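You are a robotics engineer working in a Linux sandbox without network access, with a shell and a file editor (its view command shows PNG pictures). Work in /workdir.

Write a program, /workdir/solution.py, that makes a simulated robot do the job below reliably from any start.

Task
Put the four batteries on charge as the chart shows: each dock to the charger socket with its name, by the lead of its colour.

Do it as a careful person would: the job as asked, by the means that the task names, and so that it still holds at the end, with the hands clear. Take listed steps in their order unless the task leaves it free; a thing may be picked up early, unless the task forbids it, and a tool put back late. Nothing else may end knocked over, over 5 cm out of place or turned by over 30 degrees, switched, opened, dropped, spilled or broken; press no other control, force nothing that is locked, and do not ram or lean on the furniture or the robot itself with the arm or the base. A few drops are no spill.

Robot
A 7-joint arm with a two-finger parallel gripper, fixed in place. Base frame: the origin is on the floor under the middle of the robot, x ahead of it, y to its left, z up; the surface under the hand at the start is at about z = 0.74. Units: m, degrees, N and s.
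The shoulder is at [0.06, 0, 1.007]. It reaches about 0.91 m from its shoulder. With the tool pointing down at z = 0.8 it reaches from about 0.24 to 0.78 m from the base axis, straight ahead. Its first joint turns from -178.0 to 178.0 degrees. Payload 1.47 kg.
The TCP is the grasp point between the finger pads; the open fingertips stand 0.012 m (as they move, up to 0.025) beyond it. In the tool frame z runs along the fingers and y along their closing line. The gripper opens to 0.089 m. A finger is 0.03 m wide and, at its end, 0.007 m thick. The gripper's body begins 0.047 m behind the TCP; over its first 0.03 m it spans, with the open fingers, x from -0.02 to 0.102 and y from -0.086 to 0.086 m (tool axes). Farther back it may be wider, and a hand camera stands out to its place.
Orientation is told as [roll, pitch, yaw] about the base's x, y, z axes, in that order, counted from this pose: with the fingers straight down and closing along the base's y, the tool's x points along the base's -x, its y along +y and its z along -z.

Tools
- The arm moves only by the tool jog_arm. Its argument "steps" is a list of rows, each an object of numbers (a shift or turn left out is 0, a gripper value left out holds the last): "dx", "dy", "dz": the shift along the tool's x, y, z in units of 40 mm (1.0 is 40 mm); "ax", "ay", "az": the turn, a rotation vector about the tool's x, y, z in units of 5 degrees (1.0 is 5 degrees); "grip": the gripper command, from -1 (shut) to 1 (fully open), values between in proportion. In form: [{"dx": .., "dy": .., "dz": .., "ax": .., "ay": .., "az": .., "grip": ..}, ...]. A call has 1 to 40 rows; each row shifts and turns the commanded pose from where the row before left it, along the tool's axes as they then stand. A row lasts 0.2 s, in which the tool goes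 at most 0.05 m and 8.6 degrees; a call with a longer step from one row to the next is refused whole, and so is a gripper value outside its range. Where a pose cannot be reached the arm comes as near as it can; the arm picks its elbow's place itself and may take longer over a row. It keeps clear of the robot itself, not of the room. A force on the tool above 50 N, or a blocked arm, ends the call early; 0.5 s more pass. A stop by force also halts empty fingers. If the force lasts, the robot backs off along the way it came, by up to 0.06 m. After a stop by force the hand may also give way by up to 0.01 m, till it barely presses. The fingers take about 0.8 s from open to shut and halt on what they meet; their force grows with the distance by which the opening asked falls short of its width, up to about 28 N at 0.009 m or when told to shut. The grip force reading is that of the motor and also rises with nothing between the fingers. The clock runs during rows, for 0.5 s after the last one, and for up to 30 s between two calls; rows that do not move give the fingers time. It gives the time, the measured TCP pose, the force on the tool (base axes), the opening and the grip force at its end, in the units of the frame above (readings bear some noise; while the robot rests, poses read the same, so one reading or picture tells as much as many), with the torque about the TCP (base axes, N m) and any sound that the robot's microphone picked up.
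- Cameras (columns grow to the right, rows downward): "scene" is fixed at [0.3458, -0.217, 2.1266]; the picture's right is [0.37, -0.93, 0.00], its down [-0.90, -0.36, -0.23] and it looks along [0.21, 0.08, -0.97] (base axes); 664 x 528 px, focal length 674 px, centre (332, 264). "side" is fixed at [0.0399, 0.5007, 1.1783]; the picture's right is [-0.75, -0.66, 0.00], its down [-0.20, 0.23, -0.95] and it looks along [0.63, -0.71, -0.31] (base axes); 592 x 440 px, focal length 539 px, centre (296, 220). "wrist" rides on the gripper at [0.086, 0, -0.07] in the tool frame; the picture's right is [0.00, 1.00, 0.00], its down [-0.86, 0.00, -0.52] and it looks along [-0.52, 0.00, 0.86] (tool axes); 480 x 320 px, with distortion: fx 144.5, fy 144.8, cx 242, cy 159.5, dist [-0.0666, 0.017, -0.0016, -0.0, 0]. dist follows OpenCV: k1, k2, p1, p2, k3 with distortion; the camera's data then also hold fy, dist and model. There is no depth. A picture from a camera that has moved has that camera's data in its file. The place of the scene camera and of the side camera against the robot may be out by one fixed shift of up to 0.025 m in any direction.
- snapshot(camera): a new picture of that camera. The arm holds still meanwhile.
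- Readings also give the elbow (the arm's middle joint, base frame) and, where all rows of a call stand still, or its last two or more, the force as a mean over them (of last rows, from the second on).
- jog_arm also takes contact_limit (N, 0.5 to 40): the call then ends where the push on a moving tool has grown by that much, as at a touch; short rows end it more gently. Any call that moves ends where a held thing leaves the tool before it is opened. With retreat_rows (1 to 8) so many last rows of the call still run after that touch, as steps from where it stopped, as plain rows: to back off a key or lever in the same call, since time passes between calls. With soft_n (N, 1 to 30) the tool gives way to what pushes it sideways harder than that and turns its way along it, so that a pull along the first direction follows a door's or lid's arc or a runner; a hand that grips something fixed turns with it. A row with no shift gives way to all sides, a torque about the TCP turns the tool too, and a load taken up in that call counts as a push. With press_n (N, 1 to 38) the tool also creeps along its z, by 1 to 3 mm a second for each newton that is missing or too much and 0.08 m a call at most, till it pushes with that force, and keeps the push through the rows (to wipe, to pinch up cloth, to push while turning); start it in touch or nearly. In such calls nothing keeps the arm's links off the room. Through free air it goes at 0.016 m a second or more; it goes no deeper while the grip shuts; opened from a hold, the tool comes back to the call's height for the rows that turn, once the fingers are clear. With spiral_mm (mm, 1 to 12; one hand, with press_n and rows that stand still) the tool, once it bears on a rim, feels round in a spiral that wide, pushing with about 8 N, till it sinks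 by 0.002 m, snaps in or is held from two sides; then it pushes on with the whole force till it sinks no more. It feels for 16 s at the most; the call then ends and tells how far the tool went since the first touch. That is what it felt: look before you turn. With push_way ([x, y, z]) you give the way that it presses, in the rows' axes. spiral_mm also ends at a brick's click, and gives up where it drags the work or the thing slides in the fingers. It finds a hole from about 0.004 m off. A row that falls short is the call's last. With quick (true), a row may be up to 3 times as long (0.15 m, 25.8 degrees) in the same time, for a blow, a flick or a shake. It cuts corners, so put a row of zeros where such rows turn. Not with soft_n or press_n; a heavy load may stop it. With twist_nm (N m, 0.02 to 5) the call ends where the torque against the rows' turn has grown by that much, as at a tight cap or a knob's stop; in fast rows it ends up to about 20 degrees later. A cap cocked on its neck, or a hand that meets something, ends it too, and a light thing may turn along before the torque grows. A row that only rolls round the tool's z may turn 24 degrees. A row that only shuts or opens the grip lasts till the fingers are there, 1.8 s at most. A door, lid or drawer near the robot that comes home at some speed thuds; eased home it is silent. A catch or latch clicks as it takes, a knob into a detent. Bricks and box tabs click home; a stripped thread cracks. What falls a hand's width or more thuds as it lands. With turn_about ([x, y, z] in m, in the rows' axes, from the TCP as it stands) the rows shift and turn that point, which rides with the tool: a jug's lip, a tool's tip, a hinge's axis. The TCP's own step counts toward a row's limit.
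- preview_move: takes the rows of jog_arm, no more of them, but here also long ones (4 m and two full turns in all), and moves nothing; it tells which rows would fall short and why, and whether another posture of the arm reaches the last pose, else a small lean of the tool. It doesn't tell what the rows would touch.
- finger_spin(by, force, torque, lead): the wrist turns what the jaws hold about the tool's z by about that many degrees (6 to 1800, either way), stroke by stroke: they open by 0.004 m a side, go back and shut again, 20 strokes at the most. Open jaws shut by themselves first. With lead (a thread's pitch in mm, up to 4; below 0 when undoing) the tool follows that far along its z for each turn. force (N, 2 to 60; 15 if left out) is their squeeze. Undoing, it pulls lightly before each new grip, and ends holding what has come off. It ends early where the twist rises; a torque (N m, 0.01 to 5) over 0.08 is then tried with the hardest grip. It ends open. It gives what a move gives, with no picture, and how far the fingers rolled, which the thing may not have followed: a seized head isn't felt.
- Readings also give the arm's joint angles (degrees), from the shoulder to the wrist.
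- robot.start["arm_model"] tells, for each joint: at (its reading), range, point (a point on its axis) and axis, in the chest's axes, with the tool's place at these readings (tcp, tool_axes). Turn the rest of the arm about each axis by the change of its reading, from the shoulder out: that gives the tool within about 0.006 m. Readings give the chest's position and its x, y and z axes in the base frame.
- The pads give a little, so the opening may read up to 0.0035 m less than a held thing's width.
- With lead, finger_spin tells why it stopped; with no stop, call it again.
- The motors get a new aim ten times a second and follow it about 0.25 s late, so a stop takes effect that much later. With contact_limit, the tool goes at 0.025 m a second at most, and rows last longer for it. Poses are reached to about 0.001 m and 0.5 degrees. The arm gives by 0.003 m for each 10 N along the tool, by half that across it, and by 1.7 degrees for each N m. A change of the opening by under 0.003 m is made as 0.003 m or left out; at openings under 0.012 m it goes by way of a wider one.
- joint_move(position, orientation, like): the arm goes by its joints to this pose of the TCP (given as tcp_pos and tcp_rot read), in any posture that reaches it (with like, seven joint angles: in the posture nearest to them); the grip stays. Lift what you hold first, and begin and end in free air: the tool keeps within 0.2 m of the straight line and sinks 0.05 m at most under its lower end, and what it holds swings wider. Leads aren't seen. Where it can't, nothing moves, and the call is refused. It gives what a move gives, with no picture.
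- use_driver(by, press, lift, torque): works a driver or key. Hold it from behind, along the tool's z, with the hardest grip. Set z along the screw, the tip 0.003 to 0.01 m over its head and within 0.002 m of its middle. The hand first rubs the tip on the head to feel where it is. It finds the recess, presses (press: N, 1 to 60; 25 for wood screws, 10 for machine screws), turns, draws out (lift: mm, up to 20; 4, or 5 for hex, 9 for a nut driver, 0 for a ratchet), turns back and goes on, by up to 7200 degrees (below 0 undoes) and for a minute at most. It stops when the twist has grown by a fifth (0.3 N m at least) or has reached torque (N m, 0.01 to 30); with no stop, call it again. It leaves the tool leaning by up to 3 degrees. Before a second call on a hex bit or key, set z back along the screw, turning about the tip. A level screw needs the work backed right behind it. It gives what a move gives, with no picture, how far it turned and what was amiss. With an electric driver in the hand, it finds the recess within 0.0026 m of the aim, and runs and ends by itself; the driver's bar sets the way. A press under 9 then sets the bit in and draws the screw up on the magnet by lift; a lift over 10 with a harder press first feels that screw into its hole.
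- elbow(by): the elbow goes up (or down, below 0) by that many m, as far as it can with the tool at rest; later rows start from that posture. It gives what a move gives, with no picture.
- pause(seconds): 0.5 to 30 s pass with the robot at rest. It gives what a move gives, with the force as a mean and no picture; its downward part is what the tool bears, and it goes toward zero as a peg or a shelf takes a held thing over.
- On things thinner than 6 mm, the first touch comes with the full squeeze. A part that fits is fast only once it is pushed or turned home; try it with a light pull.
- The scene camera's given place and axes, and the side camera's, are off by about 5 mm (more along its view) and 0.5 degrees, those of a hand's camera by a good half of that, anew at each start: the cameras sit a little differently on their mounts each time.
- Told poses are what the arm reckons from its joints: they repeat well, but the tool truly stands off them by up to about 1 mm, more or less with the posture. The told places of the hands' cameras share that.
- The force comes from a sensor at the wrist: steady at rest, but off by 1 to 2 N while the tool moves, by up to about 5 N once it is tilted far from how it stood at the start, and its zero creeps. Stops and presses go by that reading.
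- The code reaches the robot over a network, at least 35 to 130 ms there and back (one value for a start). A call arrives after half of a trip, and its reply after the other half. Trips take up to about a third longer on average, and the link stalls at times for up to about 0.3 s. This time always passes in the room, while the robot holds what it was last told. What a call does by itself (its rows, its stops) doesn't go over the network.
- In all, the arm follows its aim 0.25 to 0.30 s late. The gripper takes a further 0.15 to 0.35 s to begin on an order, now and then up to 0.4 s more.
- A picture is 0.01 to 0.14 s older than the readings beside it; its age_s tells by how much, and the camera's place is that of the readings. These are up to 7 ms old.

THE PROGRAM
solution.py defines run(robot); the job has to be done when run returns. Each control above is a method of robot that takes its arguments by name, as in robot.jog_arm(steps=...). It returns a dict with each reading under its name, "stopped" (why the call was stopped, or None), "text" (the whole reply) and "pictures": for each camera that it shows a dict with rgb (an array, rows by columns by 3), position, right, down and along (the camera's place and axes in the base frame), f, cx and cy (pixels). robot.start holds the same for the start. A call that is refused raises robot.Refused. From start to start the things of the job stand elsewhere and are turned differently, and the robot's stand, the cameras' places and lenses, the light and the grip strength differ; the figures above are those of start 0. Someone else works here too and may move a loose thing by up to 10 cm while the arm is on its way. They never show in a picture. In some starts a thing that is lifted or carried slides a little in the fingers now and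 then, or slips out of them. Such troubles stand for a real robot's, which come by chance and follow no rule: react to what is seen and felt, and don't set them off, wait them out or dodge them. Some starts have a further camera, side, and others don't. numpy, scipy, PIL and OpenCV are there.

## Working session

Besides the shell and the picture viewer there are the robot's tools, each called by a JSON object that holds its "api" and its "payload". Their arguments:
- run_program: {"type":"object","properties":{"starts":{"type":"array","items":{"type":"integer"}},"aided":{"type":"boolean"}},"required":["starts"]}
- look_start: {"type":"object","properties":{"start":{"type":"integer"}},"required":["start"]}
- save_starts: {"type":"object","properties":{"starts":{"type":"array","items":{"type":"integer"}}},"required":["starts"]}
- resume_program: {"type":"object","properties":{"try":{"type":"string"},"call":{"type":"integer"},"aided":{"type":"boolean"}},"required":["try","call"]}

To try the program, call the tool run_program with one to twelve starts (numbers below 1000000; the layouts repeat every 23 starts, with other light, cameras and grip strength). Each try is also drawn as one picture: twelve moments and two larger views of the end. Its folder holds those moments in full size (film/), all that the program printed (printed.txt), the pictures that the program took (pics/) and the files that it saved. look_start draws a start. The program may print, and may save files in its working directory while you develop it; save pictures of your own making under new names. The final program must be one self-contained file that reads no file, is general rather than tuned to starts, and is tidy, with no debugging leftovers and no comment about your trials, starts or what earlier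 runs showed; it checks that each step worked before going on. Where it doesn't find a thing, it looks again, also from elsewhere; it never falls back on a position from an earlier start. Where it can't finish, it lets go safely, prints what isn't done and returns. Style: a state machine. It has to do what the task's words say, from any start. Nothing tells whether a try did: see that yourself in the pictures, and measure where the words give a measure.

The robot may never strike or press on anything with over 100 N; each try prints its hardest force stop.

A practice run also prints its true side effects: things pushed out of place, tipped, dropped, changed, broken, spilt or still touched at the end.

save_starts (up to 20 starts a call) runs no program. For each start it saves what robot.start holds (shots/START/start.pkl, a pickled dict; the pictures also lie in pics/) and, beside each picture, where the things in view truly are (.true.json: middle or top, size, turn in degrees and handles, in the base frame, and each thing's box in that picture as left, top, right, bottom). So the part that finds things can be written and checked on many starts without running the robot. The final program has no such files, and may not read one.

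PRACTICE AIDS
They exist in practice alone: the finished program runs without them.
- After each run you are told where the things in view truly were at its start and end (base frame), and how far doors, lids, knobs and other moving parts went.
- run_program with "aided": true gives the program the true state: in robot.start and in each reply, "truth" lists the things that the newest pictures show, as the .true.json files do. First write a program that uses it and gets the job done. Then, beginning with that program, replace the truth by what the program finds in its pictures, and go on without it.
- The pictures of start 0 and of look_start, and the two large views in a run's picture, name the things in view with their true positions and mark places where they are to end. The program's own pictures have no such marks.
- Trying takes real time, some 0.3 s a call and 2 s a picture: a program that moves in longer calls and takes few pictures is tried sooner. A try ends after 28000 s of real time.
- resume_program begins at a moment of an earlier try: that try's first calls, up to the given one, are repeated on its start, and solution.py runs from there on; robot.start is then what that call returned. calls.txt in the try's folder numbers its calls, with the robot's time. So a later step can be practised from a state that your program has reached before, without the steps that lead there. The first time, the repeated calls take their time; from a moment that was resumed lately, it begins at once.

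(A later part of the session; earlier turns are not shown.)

```bash
cd /workdir; cat src/e_job.py
```

```text
# --------------------------------------------------------------------------------------------- job

FIRST_LOOKS = [(0.5, 0.0, 0.96), (0.47, 0.08, 0.99), (0.47, -0.08, 0.99), (0.52, 0.0, 0.93)]
SURVEY_LOOKS = [(-0.19, 0.0, 0.17, 17), (-0.26, 0.08, 0.15, 0), (-0.26, -0.08, 0.15, 0),
                (-0.16, -0.14, 0.13, 10), (-0.16, 0.14, 0.13, 10)]
AIMS = [(0, 0), (0, 0.004), (0, -0.004), (0.003, 0), (-0.003, 0),
        (0.003, 0.004), (-0.003, 0.004), (0.003, -0.004), (-0.003, -0.004)]
AIM_HIGH, PUSH_STEP, RIM_DEPTH = 0.002, 0.002, 0.0032
ROCK_FORCE, MAX_PUSH = 15.0, 34.0
MIN_WIDTH, FLAT_WIDTH, MAX_WIDTH = 0.011, 0.0145, 0.0195
MAX_GAP = 0.0025
# Where a held plug's front edge may show. A lit front face makes the plug look longer; at a socket it is in shade.
SHIFTS_ON_TABLE, SHIFTS_AT_SOCKET = (-0.003, 0.009), (-0.0012, 0.0038)
MAX_SETBACKS, MAX_STAGINGS, MAX_SURVEYS = 14, 3, 80


class Job:
    """The state machine. Each state is a method that returns the next state, or None at the end.

    prepare -> find_station -> survey -> choose -> approach -> grasp -> carry -> insert -> verify -> survey
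    choose and approach go to relocate when a lead has to be moved clear first, carry and insert go to put_down
    when they fail, verify goes to reseat when a plug is not home, and survey ends by inspect -> finish.
    """

    def __init__(self, robot):
        self.arm = Arm(robot)
        self.mount = self.wood = self.station = None
        self.leads, self.views, self.table = [], [], None
        self.lead = self.socket = self.plug = self.grip = self.transfer = None
        self.held = None
        self.station_looks, self.surveys = iter(FIRST_LOOKS), 0

    # Helpers

    @property
    def taken(self):
        return [y for lead in self.leads for y in lead.seated]

    @property
    def todo(self):
        return [lead for lead in self.leads if lead.open_sockets and lead.setbacks < MAX_SETBACKS]

    def pose(self, x, y, z, tilt=TILT):
        """The tool facing the station, at a place in the station's frame."""
        return Frame(self.station.to_base([x, y, z]), hand(self.station.heading, tilt))

    def look(self):
        return self.arm.look(self.mount, self.wood)

    def travel(self, pose):
        """Goes to a pose over everything that lies on the table, turning the hand where there is room."""
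        ends = [frame.at_height(max(frame.origin[2] - TABLE, TRAVEL_Z)) for frame in (self.arm.tool, pose)]
        turns = [turning_place(self.station, end) for end in ends if abs(wrap(end.heading - self.station.heading)) > 5]
        return self.arm.move(ends[0], *turns, ends[1], pose)

    def lying_on(self, lead):
        """The colours of the other leads that lie on this one."""
        return set().union(*(self.table.lying_on(plug) for plug in lead.plugs)) - {lead.colour}

    def in_the_way(self, lead):
        """The loose leads to move before this one is taken up, the topmost first. It may be one of them itself."""
        tangled = self.lying_on(lead)
        as_found = {other.colour for other in self.todo if not other.seated and not other.stagings}
        if lead.colour in as_found:
            tangled |= self.table.touching(lead.colour) & as_found
        found = [other for other in self.todo if other.blocks(lead) or other.colour in tangled] + [lead] * bool(tangled)
        return sorted((other for other in found if other.plugs and not other.seated and other.stagings < MAX_STAGINGS),
                      key=lambda other: len(self.lying_on(other)))

    def next_end(self, lead):
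        """The plug and socket to join next: the end that leads the way there, and so that the cable gets no loop."""
        if lead.seated:
            return lead.plugs[0], lead.open_sockets[0]
        if len(lead.plugs) == 1:
            return lead.plugs[0], lead.sockets[int(self.table.curl(lead.plugs[0]) > 0)]
        plugs = sorted(lead.plugs, key=lambda plug: self.table.curl(plug) + 300 * plug.frame.origin[1])
        end = int(np.mean(lead.sockets) > np.mean(lead.places, axis=0)[1])
        return plugs[end], lead.sockets[end]

    def take(self, grip, play):
        """Comes down to within some play of a grip and shuts the jaws. Tells whether the fingers got there."""
        arm = self.arm
        arm.jaws(grip.opening)
        entry = grip.pose.moved([grip.run_in, 0, 0])
        if not self.travel(entry.raised(0.025)):
            return False
        rest = arm.force
        arm.move(*[entry] * bool(grip.run_in), grip.pose, contact_limit=4)
        if np.linalg.norm(arm.tool.origin - grip.pose.origin) > play or np.linalg.norm(arm.force - rest) > 12:
            return False
        arm.jaws(0)
        return True

    def take_plug(self):
        """Takes the chosen plug by its body. Tells whether it is seen to sit in the fingers as it should."""
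        if not self.take(self.grip, 0.0035):
            return False
        self.held = self.plug.frame.from_base(self.arm.tool.origin) * [1, 0, 1]
        pinched = self.arm.opening > FLAT_WIDTH and self.grip.clutter > MAX_CLUTTER
        return not pinched and self.holds_plug(*SHIFTS_ON_TABLE)

    def let_go(self):
        """Opens the jaws a little and draws the fingers straight out."""
        arm = self.arm
        arm.jaws(max(arm.opening + 0.01, 0.02) if arm.grip == -1 else arm.opening)
        arm.move(arm.tool.moved([0, 0, -0.04]))
        arm.jaws(NARROW_OPENING)
        self.held = None

    def setback(self):
        self.lead.setbacks += 1
        return self.survey

    def holds_plug(self, least, most):
        """Whether the plug is felt and seen to be held as it was taken. Setbacks make the picture count less."""
        if not MIN_WIDTH < self.arm.opening < MAX_WIDTH:
            note("held width", self.arm.opening)
            return False
        plug = Frame(self.arm.tool.origin, self.arm.tool.axes @ hand(0).T).moved(-self.held)
        shift = find_end(self.look(), self.lead.colour, plug, 1)
        note("held", shift, self.arm.opening)
        if shift is None:
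            return self.lead.setbacks > 5 and self.arm.opening < FLAT_WIDTH
        return max(least - shift, shift - most) < 0.0004 * self.lead.setbacks

    def holding(self, plug):
        """The tool's pose that brings the held plug into this frame."""
        return Frame(plug.to_base(self.held), plug.axes @ hand(0))

    def aiming(self, back, side, up):
        """The tool's pose with the pin's tip at an offset from the socket's mouth, allowing for the arm's sag."""
        return self.holding(self.station.moved([-PIN_TIP - back, self.socket + side, SOCKET_Z + AIM_HIGH + up]))

    def push(self, entry):
        """Pushes on from the pose of first touch, and draws back unless it snaps. Tells "home", "rim" or "stuck"."""
        arm, way = self.arm, self.station.axes[:, 0]
        arm.move(Frame(entry.origin - 0.003 * way, entry.axes), step=0.005)
        start, rest, pushed, outcome = arm.tool.origin, arm.force, 0.0, None
        arm.snapped = False
        trace = []  # dev
        while outcome is None:
            arm.nudge(PUSH_STEP * way)
            pushed += PUSH_STEP
            trace.append(f"{(arm.tool.origin - entry.origin) @ way * 1000:.1f}:{(rest - arm.force) @ way:.0f}")  # dev
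            if not arm.snapped and (rest - arm.force) @ way > ROCK_FORCE:
                arm.rock(self.station.to_base([0, self.socket, SOCKET_Z]))
                trace.append("R")  # dev
            depth, force = (arm.tool.origin - entry.origin) @ way, (rest - arm.force) @ way
            if arm.snapped:
                outcome = "home"
            elif force > ROCK_FORCE + 4 * self.lead.jams and depth < RIM_DEPTH:
                outcome = "rim"
            elif force > MAX_PUSH or pushed > 0.032 or arm.opening < MIN_WIDTH:
                outcome = "stuck"
        note("push", self.lead.colour, self.socket, outcome, *trace, arm.force - rest)
        arm.nudge(way * ((arm.tool.origin - start) @ way - pushed if outcome == "home" else -pushed))
        return outcome

    def gap_before(self, lead, socket):
        """Goes before a socket and sees how far the lead's plug stands off the face; None if it is not there."""
        self.travel(self.pose(-0.1, socket, TRAVEL_Z))
        gap = seat_gap(self.look(), self.station, lead.colour, socket)
        note("gap", lead.colour, socket, gap)
        return gap

    # States

    def prepare(self):
        """Turns the hand so that its camera is on the far side, by the way that unwinds the wrist."""
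        arm = self.arm
        middle = np.array([0.42, np.clip(arm.tool.origin[1], -0.1, 0.1), 1.03])
        arm.move(Frame(middle, arm.tool.axes @ turn("z", -np.sign(arm.joints[6]) * 90)))
        first = Frame(np.array(FIRST_LOOKS[0]), hand(0, 25))
        arm.move(first)
        arm.settle(first)
        return self.find_station

    def find_station(self):
        """Finds the station, fits the camera's mount on it, and reads which socket belongs to which dock."""
        arm, place = self.arm, next(self.station_looks, None)
        if place is None:
            return self.finish
        arm.move(Frame(np.array(place), hand(0, 25)))
        arm.jaws(FULL_OPENING)
        views = [arm.look()]
        mount = views[0].mount = rough_mount(views[0])
        self.station = rough_station(views[0])
        if self.station is None:
            return self.find_station
        arm.move(self.pose(-0.14, place[1] / 4, 0.13, tilt=22))
        views.append(arm.look(mount))
        arm.jaws(NARROW_OPENING)
        for y in (-0.12, 0, 0.12):
            arm.move(self.pose(-0.125, y + place[1] / 4, 0.07))
            views.append(arm.look(mount))
        fit = adjust(views, mount, rough_station(views[3]) or self.station)
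        if fit is None:
            return self.find_station
        self.mount, self.station = fit
        self.wood = wood_colour(views[0], self.station)
        for view in views:
            view.wood = self.wood
        wiring = read_station(views, self.station)
        note("station", self.station.origin, self.station.heading, wiring)
        if wiring is None:
            return self.find_station
        self.leads = [Lead(colour, self.station, sorted(sockets)) for colour, sockets in wiring.items()]
        return self.survey

    def survey(self):
        """Maps the table and finds the loose plugs, from more places while some are missing."""
        self.surveys += 1
        self.travel(self.pose(*SURVEY_LOOKS[0]))
        self.arm.settle(self.pose(*SURVEY_LOOKS[0]))
        if not self.todo or self.surveys > MAX_SURVEYS:
            return self.inspect
        self.views, found = [], {lead.colour: [] for lead in self.todo}
        for place in SURVEY_LOOKS:
            if self.views:
                self.travel(self.pose(*place))
            self.views.append(self.look())
            for lead in self.todo:
                found[lead.colour] += find_plugs(self.views[-1], self.station, lead.colour, self.taken)
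                best = distinct(found[lead.colour])[:len(lead.open_sockets)]
                lead.plugs = [plug for plug in best if plug.sure] or best[:1]
            if len(self.views) > 2 and all(sum(plug.sure for plug in lead.plugs) == len(lead.open_sockets)
                                           for lead in self.todo):
                break
        self.table = Table(self.views, self.station, self.taken)
        note("survey", len(self.views), {l.colour: [(*self.station.from_base(p.frame.origin)[:2], p.frame.heading, p.match, self.table.curl(p)) for p in l.plugs] for l in self.todo})
        for lead in self.todo:
            for socket in lead.tried - lead.seated:
                if seat_gap(self.views[0], self.station, lead.colour, socket) is not None:
                    self.lead, self.socket = lead, socket
                    return self.verify
        return self.choose

    def choose(self):
        """Picks the next plug and socket, or a lead that has to be pulled out of the way first."""
        def rank(lead):
            return (lead.setbacks // 5, len(lead.open_sockets), len(self.in_the_way(lead)),
                    -max(x for x, _ in lead.places))

        seen = [lead for lead in self.todo if lead.plugs]
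        if not seen:
            for lead in self.todo:
                lead.setbacks += 5
            return self.survey
        lead = min(seen, key=rank)
        note("touch", {l.colour: (self.table.touching(l.colour), self.lying_on(l)) for l in seen if self.table.touching(l.colour) or self.lying_on(l)})
        for other in self.in_the_way(lead):
            other.stagings += 1
            self.transfer = next(filter(None, lead_transfers(self.table, other)), None)
            note("stage", other.colour, "for", lead.colour, self.transfer is not None)
            if self.transfer:
                self.lead = other
                return self.relocate
        self.lead = lead
        self.plug, self.socket = self.next_end(lead)
        return self.approach

    def approach(self):
        """Looks at the chosen plug from near by and decides whether it can be taken as it lies."""
        lead = self.lead
        x, y, _ = self.station.from_base(self.plug.frame.origin)
        share = ramp(x, -0.24, -0.12)
        near, far = self.pose(min(x - 0.04 - 0.025 * share, -0.07), y, 0.085, TILT * share), self.pose(*SURVEY_LOOKS[0])
        poses = (near.toward(far, step) for step in np.arange(0, 1, 0.05))
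        self.travel(next((pose for pose in poses if self.table.is_clear(pose)), far))
        view = self.look()
        nearby = sorted((plug for plug in find_plugs(view, self.station, lead.colour, self.taken)
                         if plug.sure and plug.distance(self.plug) < 0.04), key=self.plug.distance)
        found = nearby and nearby[0].distance(self.plug) < 0.015
        if not found and self.plug.sure and lead.misses == 0:
            note("approach: not found", lead.colour)
            lead.misses += 1
            return self.setback()
        self.table, self.grip = Table(self.views + [view], self.station, self.taken), None
        if found:
            self.plug = nearby[0]
            self.grip = plan_grip(view, self.table, self.plug)
        winding = lead.winding(self.plug.frame)
        note("approach", lead.colour, self.socket, self.station.from_base(self.plug.frame.origin)[:2], "winding", winding, self.plug.match, self.grip and (self.grip.clutter, self.grip.opening))
        if (self.grip and self.grip.clutter < lead.tolerance and lead.misses < 2
                and (abs(winding) < 180 or lead.setbacks > 3)):
            return self.grasp
        parting = pin_transfers(self.table, lead, nearby[:2]) if len(nearby) > 1 and not lead.seated else []
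        self.transfer = next(filter(None, chain(parting, end_transfers(self.table, lead, self.plug))), None)
        note("tow", self.transfer is not None)
        if self.transfer is None:
            return self.grasp if self.grip else self.setback()
        lead.setbacks += 1
        return self.relocate

    def relocate(self):
        """Lifts a lead by its cable, so that it hangs free of the others, and lays it down elsewhere."""
        arm, grip, path = self.arm, self.transfer.grip, self.transfer.path
        note("relocate", self.lead.colour, self.station.from_base(grip.pose.origin), grip.pose.heading, grip.clutter, "top", path[0].origin[2] - TABLE, "to", self.station.from_base(path[-1].origin), path[-1].heading)
        taken = self.take(grip, 0.007) and 0.0008 < arm.opening < (0.0075 if grip.run_in else 0.005)
        note("taken", taken, arm.opening)
        arrived = taken and arm.move(*path, contact_limit=5)
        if taken and not arrived and arm.opening > 0.0008:
            arm.move(arm.tool.at_height(path[-1].origin[2] - TABLE), contact_limit=4)
        self.let_go()
        if arrived:
            self.lead.misses = 0
            return self.survey
        self.lead.bad_grips.append(grip.pose.to_base([0, 0, FINGER_TIP]))
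        return self.setback()

    def grasp(self):
        """Takes the plug from the table."""
        if self.take_plug():
            self.lead.misses = 0
            return self.carry
        self.lead.misses += 1
        self.let_go()
        return self.setback()

    def carry(self):
        """Brings the plug before its socket and checks that it has not slid in the fingers."""
        arm = self.arm
        lifted, before = arm.tool.at_height(0.085), self.aiming(0.03, 0, 0.025)
        turned = turning_place(self.station, lifted.toward(before, 0.35).at_height(0.085))
        arrived = arm.move(lifted, turned, before, self.aiming(0.01, 0, 0), contact_limit=7)
        return self.insert if arrived and self.holds_plug(*SHIFTS_AT_SOCKET) else self.put_down

    def insert(self):
        """Pushes the plug home, aiming a little to the sides when its pin meets the socket's rim."""
        self.lead.tried.add(self.socket)
        for side, up in AIMS:
            outcome = self.push(self.aiming(0, side, up))
            if outcome == "home":
                self.lead.seated.add(self.socket)
                self.let_go()
                return self.verify
            if outcome == "stuck" or self.arm.opening < MIN_WIDTH:
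                break
        self.arm.move(self.aiming(0.03, side, up), contact_limit=20)
        self.lead.jams += 1
        return self.put_down

    def put_down(self):
        """Lays the plug on a free place, so that it can be taken anew."""
        arm = self.arm
        if arm.opening > 0.002:
            lifted = turning_place(self.station, arm.tool.at_height(0.085))
            places = plug_places(self.table, self.lead, arm.tool.origin)
            arm.move(lifted, *[self.holding(place).at_height(0.085) for place in places[:1]], contact_limit=7)
            arm.move(arm.tool.at_height(PLUG_HALF[2] + self.held[2]), contact_limit=3)
        note("put down", self.lead.colour)
        self.let_go()
        return self.setback()

    def verify(self):
        """Looks whether the plug is home. It counts as such only if it has also been heard to snap in."""
        gap = self.gap_before(self.lead, self.socket)
        if gap is not None and gap < MAX_GAP and self.socket in self.lead.seated:
            return self.survey
        self.lead.seated.discard(self.socket)
        if gap is None:
            self.lead.tried.discard(self.socket)
            return self.setback()
        self.plug = Plug(self.lead.colour, socket_frame(self.station, self.socket).moved([-gap, 0, 0]), 1.0)
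        return self.reseat

    def reseat(self):
        """Takes a plug that sticks in its socket without being home, to draw it back and push it in anew."""
        pose = grip_pose(self.plug.frame.to_base([GRIP_BACK, 0, 0]), self.station.heading, TILT)
        self.grip = Grip(pose.raised(SOCKET_Z - PLUG_HALF[2]), 0.022, 0.0)
        self.lead.setbacks += 1
        if self.take_plug():
            return self.insert
        self.let_go()
        return self.survey

    def inspect(self):
        """Looks at every plug that was put in once more, and from close by at those that do not seem home."""
        def home(gap):
            return gap is not None and gap < MAX_GAP

        gaps = {}
        for sockets in (DOCKS[:2], PORTS, DOCKS[2:]):
            self.travel(self.pose(-0.1, sockets.mean(), TRAVEL_Z))
            view = self.look()
            gaps |= {y: seat_gap(view, self.station, lead.colour, y)
                     for lead in self.leads for y in lead.seated if y in sockets}
        note("inspect", gaps)
        for lead in self.leads:
            lead.seated = {y for y in lead.seated if home(gaps[y]) or home(self.gap_before(lead, y))}
        return self.survey if self.todo and self.surveys <= MAX_SURVEYS else self.finish

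    def finish(self):
        """Takes the empty hand away and tells what is not done."""
        if not self.leads:
            print("Not done: the charging station could not be found or read, so no dock is connected.")
            return None
        if self.held is not None:
            self.put_down()
        self.travel(self.pose(-0.22, 0, 0.22))
        missing = ", ".join(lead.colour for lead in self.leads if lead.open_sockets)
        print(f"Not done: these leads are not connected: {missing}." if missing else "All four docks are connected.")
        return None


def run(robot):
    job = Job(robot)
    state = job.prepare
    while state:
        try:
            state = state()
        except robot.Refused as refusal:
            print(f"The robot refused a move: {refusal}")
            state = None if state == job.finish else job.finish
```

```bash
cd /workdir; cat src/a_head.py src/c_plug.py src/z_dev.py build.sh
```

```text
"""Connects each battery dock to the charger socket of its name, by the lead of its colour.

All seeing is done with the wrist camera. Lengths are in metres, angles in degrees, forces in newtons.
The station's frame has its origin on the table under the middle of the charger's face, with x into
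the face, y to the left and z up. A plug's frame has x toward its pin.
"""
from contextlib import suppress
from dataclasses import dataclass, field
from functools import cached_property
from itertools import chain, islice, permutations, product

import cv2
import numpy as np
from scipy import ndimage
from scipy.optimize import least_squares, linear_sum_assignment
from scipy.spatial.transform import Rotation

TABLE = 0.74
COLOURS = ("red", "blue", "yellow", "green")

# The charging station, in its own frame.
DOCKS = np.array([0.217, 0.129, -0.129, -0.217])
PORTS = np.array([0.06, 0.02, -0.02, -0.06])
SOCKET_Z = 0.036
LABEL_HALF, LABEL_FOOT, LABEL_TOP = 0.0375, 0.0434, 0.057
PANEL_HALF, PANEL_FOOT = 0.0833, 0.0139
WORD_HALF, WORD_FOOT, WORD_TOP = 0.0175, 0.0468, 0.0541
STATION_HALF, BOARD_LIP = 0.265, 0.007
STATION_PROFILE = [(-0.002, 0.0), (-0.002, 0.07), (0.02, 0.13), (0.13, 0.13), (0.13, 0.0)]

# A lead: the half sizes of a plug's body, the ends of its pin and sleeve from its middle, the cable.
PLUG_HALF = np.array([0.0133, 0.0065, 0.0065])
PIN_TIP, SLEEVE_END = 0.0228, 0.023
CABLE_LENGTH = 0.28

# The hand, with points on its outline in the tool's frame: fingers, knuckles, body, wrist and camera.
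FULL_OPENING, NARROW_OPENING = 0.089, 0.03
FINGER_TIP, FINGER_HALF, FINGER_THICKNESS = 0.0252, 0.015, 0.008
TILT, MAX_HEADING = 20.0, 140.0
HAND_POINTS = np.array([[x, side * y, z] for xs, y, z in [
    ((-0.015, 0.016), 0.02, 0.024), ((-0.015, 0.016), 0.035, -0.02), ((-0.015, 0.016), 0.056, -0.06),
    ((-0.025, 0.025), 0.05, -0.05), ((-0.038, 0.038), 0.045, -0.15), ((-0.058,), 0.015, -0.09),
    ((-0.058,), 0.015, -0.125), ((-0.06, 0.06), 0.055, -0.22), ((-0.06, 0.06), 0.055, -0.3),
    ((0.09,), 0.014, -0.06), ((0.11,), 0.014, -0.085),
] for x in xs for side in (1, -1)])

# The cells of the table's maps, in the station's frame.
MAP_STEP = 0.0015
MAP_X, MAP_Y = np.arange(-0.45, 0.12, MAP_STEP), np.arange(-0.48, 0.48, MAP_STEP)
WALL_MARGIN = 0.008


def turn(axis, degrees):
    return Rotation.from_euler(axis, degrees, degrees=True).as_matrix()


def hand(heading, tilt=TILT):
    """The tool's axes with the camera on the side of the heading and the fingers leaning that way."""
    return turn("z", heading) @ turn("y", -tilt) @ np.diag([1.0, -1.0, -1.0])


def wrap(degrees):
    return (degrees + 180.0) % 360.0 - 180.0


def bearing(vectors):
    return np.degrees(np.arctan2(vectors[..., 1], vectors[..., 0]))


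def corners(half):
    return np.array([[x, y, z] for x in (-1, 1) for y in (-1, 1) for z in (-1, 1)]) * half


def grid(xs, ys, zs):
    return np.squeeze(np.stack(np.meshgrid(xs, ys, zs, indexing="ij"), -1))


@dataclass
class Frame:
    origin: np.ndarray
    axes: np.ndarray

    @classmethod
    def level(cls, origin, heading):
        return cls(np.array(origin, float), turn("z", heading))

    @property
    def heading(self):
        return float(bearing(self.axes[:, 0]))

    def to_base(self, points):
        return np.asarray(points, float) @ self.axes.T + self.origin

    def from_base(self, points):
        return (np.asarray(points, float) - self.origin) @ self.axes

    def moved(self, shift):
        """This frame shifted along its own axes."""
        return Frame(self.to_base(shift), self.axes)

    def raised(self, height):
        return Frame(self.origin + [0, 0, height], self.axes)

    def at_height(self, height):
        """This frame at a height over the table."""
        return self.raised(TABLE + height - self.origin[2])

    def toward(self, other, share):
        spin = Rotation.from_matrix(self.axes.T @ other.axes).as_rotvec()
        return Frame(self.origin + share * (other.origin - self.origin),
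                     self.axes @ Rotation.from_rotvec(share * spin).as_matrix())


# ------------------------------------------------------------------------------------------- plugs

@dataclass
class Plug:
    colour: str
    frame: Frame
    match: float

    @property
    def sure(self):
        """Whether this is a plug, and not merely some piece of its lead."""
        return self.match > 0.64

    def distance(self, other):
        return np.linalg.norm(self.frame.origin - other.frame.origin)


def other_colours(view, colour):
    return np.max([mask for name, mask in view.colours.items() if name != colour], axis=0)


def outline(view, frame, pixels):
    """How fully a plug's body in this frame would cover each of the pixels."""
    points = view.project(frame.to_base(corners(PLUG_HALF)))
    hull = points[cv2.convexHull(points.astype(np.float32), returnPoints=False)[:, 0]]
    sides = np.roll(hull, -1, axis=0) - hull
    normals = sides[:, ::-1] * [1, -1] / (np.linalg.norm(sides, axis=1, keepdims=True) + 1e-9)
    distance = (pixels @ normals.T - (hull * normals).sum(axis=1)).max(axis=1)
    return 1 / (1 + np.exp(np.clip(distance / 0.45, -30, 30)))


def sleeve_light(view, frame):
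    """How bright it is, against the table, where this frame's plug would have its black sleeve."""
    points = frame.to_base(grid(np.linspace(-0.021, -0.016, 4), [-0.001, 0.001], 0.002))
    return view.at(view.value, points, 255).mean() / view.wood.max()


def tail_score(view, mask, frame):
    """How much there is of a sleeve and of a cable behind this frame's plug."""
    ray = grid(np.linspace(-0.006, -0.022, 6), 0, -0.002)
    cable = max(view.at(mask, frame.to_base(ray @ turn("z", angle).T - [SLEEVE_END, 0, 0]), 0).mean()
                for angle in range(-40, 41, 8))
    return min(2 * cable, 1.0) - 1.5 * min(sleeve_light(view, frame), 1.0)


def fit_plugs(view, colour, mask, point):
    """The plug that lies on the table near this point, or two side by side. What another lead covers does not count."""
    rows, columns = np.nonzero(view.cover(point + corners(np.array([0.022, 0.022, 0.007])), 1))
    pixels, seen = np.stack([columns, rows], -1), mask[rows, columns]
    weights = 1 - 0.9 * cv2.dilate(other_colours(view, colour), np.ones((3, 3)))[rows, columns]

    def frames(x):
        return [Frame.level([*place, point[2]], heading) for *place, heading in np.reshape(x, (-1, 3))]

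    def residuals(x):
        return weights * (np.max([outline(view, frame, pixels) for frame in frames(x)], axis=0) - seen)

    def judged(frame):
        covered = outline(view, frame, pixels)
        match = (weights * covered * seen).sum() / max((np.sqrt(weights) * covered ** 2).sum(), 1e-6)
        frame = max(frame, Frame.level(frame.origin, frame.heading + 180), key=lambda way: tail_score(view, mask, way))
        return Plug(colour, frame, float(match - 0.2 * ramp(sleeve_light(view, frame), 0.4, 1.1)))

    def fits(starts):
        best = sorted(starts, key=lambda x: (residuals(x) ** 2).sum())[:3]
        return [least_squares(residuals, x, x_scale=[0.001, 0.001, 5] * (len(x) // 3), max_nfev=20) for x in best]

    single = min(fits([*point[:2], heading] for heading in range(0, 180, 15)), key=lambda fit: fit.cost)
    plug = judged(frames(single.x)[0])
    area = outline(view, plug.frame, pixels).sum()
    if plug.sure and seen.sum() > 1.6 * area:
        around = point + grid(np.arange(-0.02, 0.021, 0.002), np.arange(-0.02, 0.021, 0.002), 0)
        shares = view.at(mask, around, 0)
        middle = np.tensordot(shares, around, 2) / shares.sum()
        starts = ([value for y in (-0.0075, 0.0075) for value in (*(middle + turn("z", heading)[:, 1] * y)[:2], heading)]
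                  for heading in range(0, 180, 15))
        ways = sorted(starts, key=lambda x: -sum(tail_score(view, mask, judged(frame).frame) for frame in frames(x)))
        double = min(fits(ways[:4]), key=lambda fit: fit.cost)
        pair = distinct([judged(frame) for frame in frames(double.x)])
        if double.cost < 0.5 * single.cost and len(pair) == 2 and pair[1].match > 0.85:
            return pair
    return [plug]


def socket_frame(station, y):
    """The frame of a plug that is home in the socket at this place."""
    return Frame(station.to_base([-PLUG_HALF[0], y, SOCKET_Z]), station.axes)


def station_cover(view, station, taken):
    """The pixels that show the station or the plugs in the sockets at the places taken."""
    mask = np.zeros(view.value.shape, bool)
    ends = np.linspace(-STATION_HALF, STATION_HALF, 13)
    for span in zip(ends, ends[1:]):
        mask |= view.cover(station.to_base([[x, y, z] for x, z in STATION_PROFILE for y in span]))
    for y in taken:
        mask |= view.cover(socket_frame(station, y).to_base(corners(PLUG_HALF + [0.005, 0.002, 0.002])), 1)
    return mask


def find_plugs(view, station, colour, taken):
    """The places in the view that look most like loose plugs of one colour, the best first."""
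    mask = view.colours[colour] * ~station_cover(view, station, taken)
    places = station.to_base(grid(MAP_X, MAP_Y, PLUG_HALF[2]))
    disc = cv2.getStructuringElement(cv2.MORPH_ELLIPSE, (9, 9)).astype(np.float32)
    own, others = (cv2.filter2D(view.at(image, places, 0), -1, disc / disc.sum())
                   for image in (mask, other_colours(view, colour)))
    fullness = own / (1 - np.minimum(others, 0.4))
    plugs = []
    while len(plugs) < 5 and fullness.max() > 0.25:
        peak = places[fullness > 0.97 * fullness.max()][0]
        for plug in fit_plugs(view, colour, mask, peak):
            plugs.append(plug)
            fullness[(np.abs(plug.frame.from_base(places)) < PLUG_HALF + 0.005).all(axis=-1)] = 0
        fullness[np.linalg.norm(places - peak, axis=-1) < 0.005] = 0
    return distinct(plugs)


def distinct(plugs):
    """The best matching of every group of plugs that overlap, the best first."""
    kept = []
    for plug in sorted(plugs, key=lambda plug: -plug.match):
        if all((np.abs(other.frame.from_base(plug.frame.origin)) > [0.022, 0.011, 1]).any() for other in kept):
            kept.append(plug)
    return kept


def find_end(view, colour, frame, end):
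    """How far along the frame's x a plug lies from it, by its front (1) or rear (-1) edge; None if none is there."""
    shifts = np.arange(-0.011, 0.0081 + 0.003 * (end > 0), 0.0002)
    strip = grid(end * PLUG_HALF[0] + shifts, np.linspace(-0.004, 0.004, 5), PLUG_HALF[2])
    offsets = grid(end * np.arange(0.0003, 0.003, 0.0006), 0, 0)[:, None, None]
    coloured = ramp(view.colours[colour], 0.03, 0.15)

    def mean(image, side):
        return view.at(image, frame.to_base(strip + side * offsets), 0).mean(axis=(0, 2))

    best = (mean(coloured * view.value, -1) - mean(coloured * view.value, 1)).argmax()
    return float(shifts[best]) if mean(coloured, -1)[best] > 0.7 and 0 < best < len(shifts) - 1 else None


def seat_gap(view, station, colour, y):
    """How far a plug of this colour stands off the face at this socket; None if none sticks in it."""
    shift = find_end(view, colour, socket_frame(station, y), -1)
    return None if shift is None else -shift


# ------------------------------------------------------------------------------------------- table

@dataclass
class CablePoint:
    frame: Frame
    length: float
    shown: bool


class Table:
    """What several views show of the table, as maps in the station's frame.

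    The colours come from the nearest view, the glimpses from any view. What only one view shows in a place is raised.
    """

    def __init__(self, views, station, taken):
        self.station = station
        self.cells = grid(MAP_X, MAP_Y, 0.002)
        places = station.to_base(self.cells)
        pixels = [view.project(places) for view in views]
        merits = [(sample((view.hidden | station_cover(view, station, taken)).astype(np.float32), uv, 1) < 0.01)
                  / np.linalg.norm(places - view.camera.origin, axis=-1) for view, uv in zip(views, pixels)]
        best, self.shown = np.argmax(merits, axis=0), np.max(merits, axis=0) > 0

        def layers(images):
            return np.array([sample(image, uv, 0) * (merit > 0) for image, uv, merit in zip(images, pixels, merits)])

        def mosaic(images):
            return np.take_along_axis(layers(images), best[None], 0)[0]

        self.colours = {colour: mosaic([view.colours[colour] for view in views]) for colour in COLOURS}
        self.glimpses, self.raised = {}, {}
        for colour in COLOURS:
            ranked = np.sort(layers([view.colours[colour] for view in views]), axis=0)
            lone = (cv2.dilate(ranked[-2], np.ones((3, 3))) < 0.1) & (np.count_nonzero(merits, axis=0) > 1)
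            self.glimpses[colour], self.raised[colour] = ranked[-1], ranked[-1] * lone
        self.clutter = np.where(self.shown, mosaic([view.clutter for view in views]), np.float32(0.5))
        self.heights = self._heights(*(mosaic([view.chroma[k] for view in views]) for k in (0, 1)))

    def _heights(self, red, blue):
        """The heights of what the hand must keep clear of: bulky things, the station and the walls."""
        plain = np.max(list(self.colours.values()), axis=0) < 0.2
        disc = cv2.getStructuringElement(cv2.MORPH_ELLIPSE, (17, 17))
        bulky = cv2.morphologyEx(((np.hypot(red, blue) > 0.3) & (red > 0) & plain).astype(np.uint8),
                                 cv2.MORPH_OPEN, disc)
        heights = np.minimum(1.5 * MAP_STEP * cv2.distanceTransform(bulky, cv2.DIST_L2, 3), 0.12) - (bulky == 0)
        x, y = self.cells[..., 0], np.abs(self.cells[..., 1])
        board = y < STATION_HALF + 0.01
        heights[board & (x > -BOARD_LIP - 0.002)] = 0.016
        heights[board & (x > -0.005)] = 0.088
        heights[board & (x > 0) & (y > PANEL_HALF - 0.01)] = 0.122
        heights[board & (x > 0.03) & (y > PANEL_HALF - 0.01)] = 0.155
        rows = self.shown & (x > -0.25) & (x < -0.02)
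        grey = (rows & plain & (blue > 0.12)).sum(axis=0) > 0.6 * np.maximum(rows.sum(axis=0), 20)
        grey = ndimage.binary_opening(grey, np.ones(12))
        for side in (1, -1):
            if (grey & (side * MAP_Y > 0.1)).any():
                heights[:, side * MAP_Y > np.abs(MAP_Y[grey & (side * MAP_Y > 0.1)]).min() - WALL_MARGIN] = 9
        return heights.astype(np.float32)

    def at(self, layer, points, outside=0.0):
        local = self.station.from_base(points)
        return sample(layer, (local[..., 1::-1] - [MAP_Y[0], MAP_X[0]]) / MAP_STEP, outside)

    def is_clear(self, *path):
        """Whether the hand, at a narrow opening, passes through these frames without meeting anything."""
        frames = [a.toward(b, share) for a, b in zip(path, path[1:]) for share in np.arange(0, 1, 0.2)] + [path[-1]]
        points = np.array([frame.to_base(HAND_POINTS) for frame in frames])
        return bool((points[..., 2] - TABLE > self.at(self.heights, points, -1)).all())

    def crowding(self, colour, points):
        """How much lies around these points, leaving out the lead of this colour."""
        foreign = self.clutter * (1 - ramp(cv2.dilate(self.colours[colour], np.ones((5, 5))), 0.1, 0.3))
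        return self.at(cv2.GaussianBlur(foreign, (0, 0), 0.02 / MAP_STEP), points, 1)

    def touching(self, colour):
        """The colours of the leads that cross or touch the lead of this colour."""
        own = ndimage.binary_dilation(self.colours[colour] > 0.2, iterations=4) & (self.heights < 0)
        return {other for other in COLOURS if other != colour and (self.colours[other][own] > 0.2).sum() > 5}

    def trace(self, plug, length):
        """The cable's course from the plug on. Each frame's x points back toward the plug."""
        mask, step = self.colours[plug.colour], 0.005
        frame = plug.frame.moved([-SLEEVE_END, 0, -0.0045])
        ray, across = grid(np.linspace(-0.004, -0.014, 5), 0, 0), grid(0, np.linspace(-0.004, 0.004, 9), 0)
        course, lost = [], 0
        while len(course) * step < length and lost < 5:
            options = [Frame.level(frame.origin, frame.heading + angle) for angle in range(-36, 37, 6)]
            scores = self.at(mask, np.array([option.to_base(ray) for option in options])).mean(axis=1)
            scores = (scores + 0.25) * np.cos(np.radians(np.arange(-36, 37, 6)) * 0.7)
            frame = options[scores.argmax()].moved([-step, 0, 0])
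            profile = self.at(mask, frame.to_base(across))
            shown = profile.max() > 0.12
            if shown:
                frame = frame.moved(profile @ across / profile.sum())
            lost = 0 if shown else lost + 1
            course.append(CablePoint(frame, (len(course) + 1) * step, shown))
        return course[:len(course) - lost]

    def curl(self, plug):
        """How far the cable turns to the left on its way from this plug. It is positive for a lead's left plug."""
        headings = [plug.frame.heading] + [point.frame.heading for point in self.trace(plug, 0.6 * CABLE_LENGTH)]
        return wrap(np.diff(headings)).sum()

    def lying_on(self, plug):
        """The colours of the leads that cross over this plug's half of its cable."""
        course = [point.frame for point in self.trace(plug, CABLE_LENGTH / 2)]
        if not course:
            return set()
        points = np.array([frame.to_base(grid([0.0025, 0.00125, 0, -0.00125], 0, 0)) for frame in course])
        own = self.at(self.colours[plug.colour], points)
        return {colour for colour in COLOURS if (self.at(self.colours[colour], points) > own + 0.12).any()}




# ---- development wrapper
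import pickle as _pk, sys as _sys
_LOG = []; _F = []
def _fmt(a):
    if isinstance(a, (float, np.floating)): return f"{a:.4g}"
    if isinstance(a, dict): return "{" + " ".join(f"{k}:{_fmt(v)}" for k, v in a.items()) + "}"
    if isinstance(a, (list, tuple, set, np.ndarray)): return "[" + " ".join(_fmt(v) for v in a) + "]"
    return str(a)
def note(*a):
    _F.append(" ".join(_fmt(x) for x in a))
class _Proxy:
    def __init__(s, robot): s._r = robot; s.start = robot.start; s.Refused = robot.Refused; s.n = 0; s.last = robot.start
    def __getattr__(s, name):
        def call(**kw):
            f = _sys._getframe(1); names = []
            while f and len(names) < 4: names.append(f.f_code.co_name); f = f.f_back
            r = getattr(s._r, name)(**kw); s.n += 1
            who = "<".join(names[:3])
            if name == "snapshot":
                k = s.last
                _LOG.append(dict(tag=f"{s.n} {names[2]}", cam=kw["camera"], pic=r["pictures"][kw["camera"]], p=np.array(k["tcp_pos"]), R=turn("xyz", k["tcp_rot"]) @ np.diag([-1., 1, -1]), w=k["width"], truth=r.get("truth"), n=s.n))
                note(f"#{s.n} pic {len(_LOG)-1}", who)
            elif "tcp_pos" in r:
                s.last = r
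                heard = [l for l in r["text"].split("\n") if "heard" in l or "first touch" in l]
                note(f"#{s.n}", names[0], f"t{r['time']:.0f}", r["tcp_pos"], r["tcp_rot"], "F", r["contact_force"], "w", r["width"], r["finger_force"], "q", [int(q) for q in r["joint angles"]] + [round(r["elbow"][1], 2)], r["stopped"] or "", *heard)
            return r
        return call
_run = run
def run(robot):
    try:
        _run(_Proxy(robot))
    finally:
        open("notes.txt", "w").write("\n".join(_F) + "\n")
        _pk.dump(_LOG, open("log.pkl", "wb"))
#!/bin/bash
cd /workdir; cat src/a_head.py src/b_view.py src/c_plug.py src/d_arm.py src/e_job.py src/z_dev.py > solution.py; python3 -m py_compile solution.py
```

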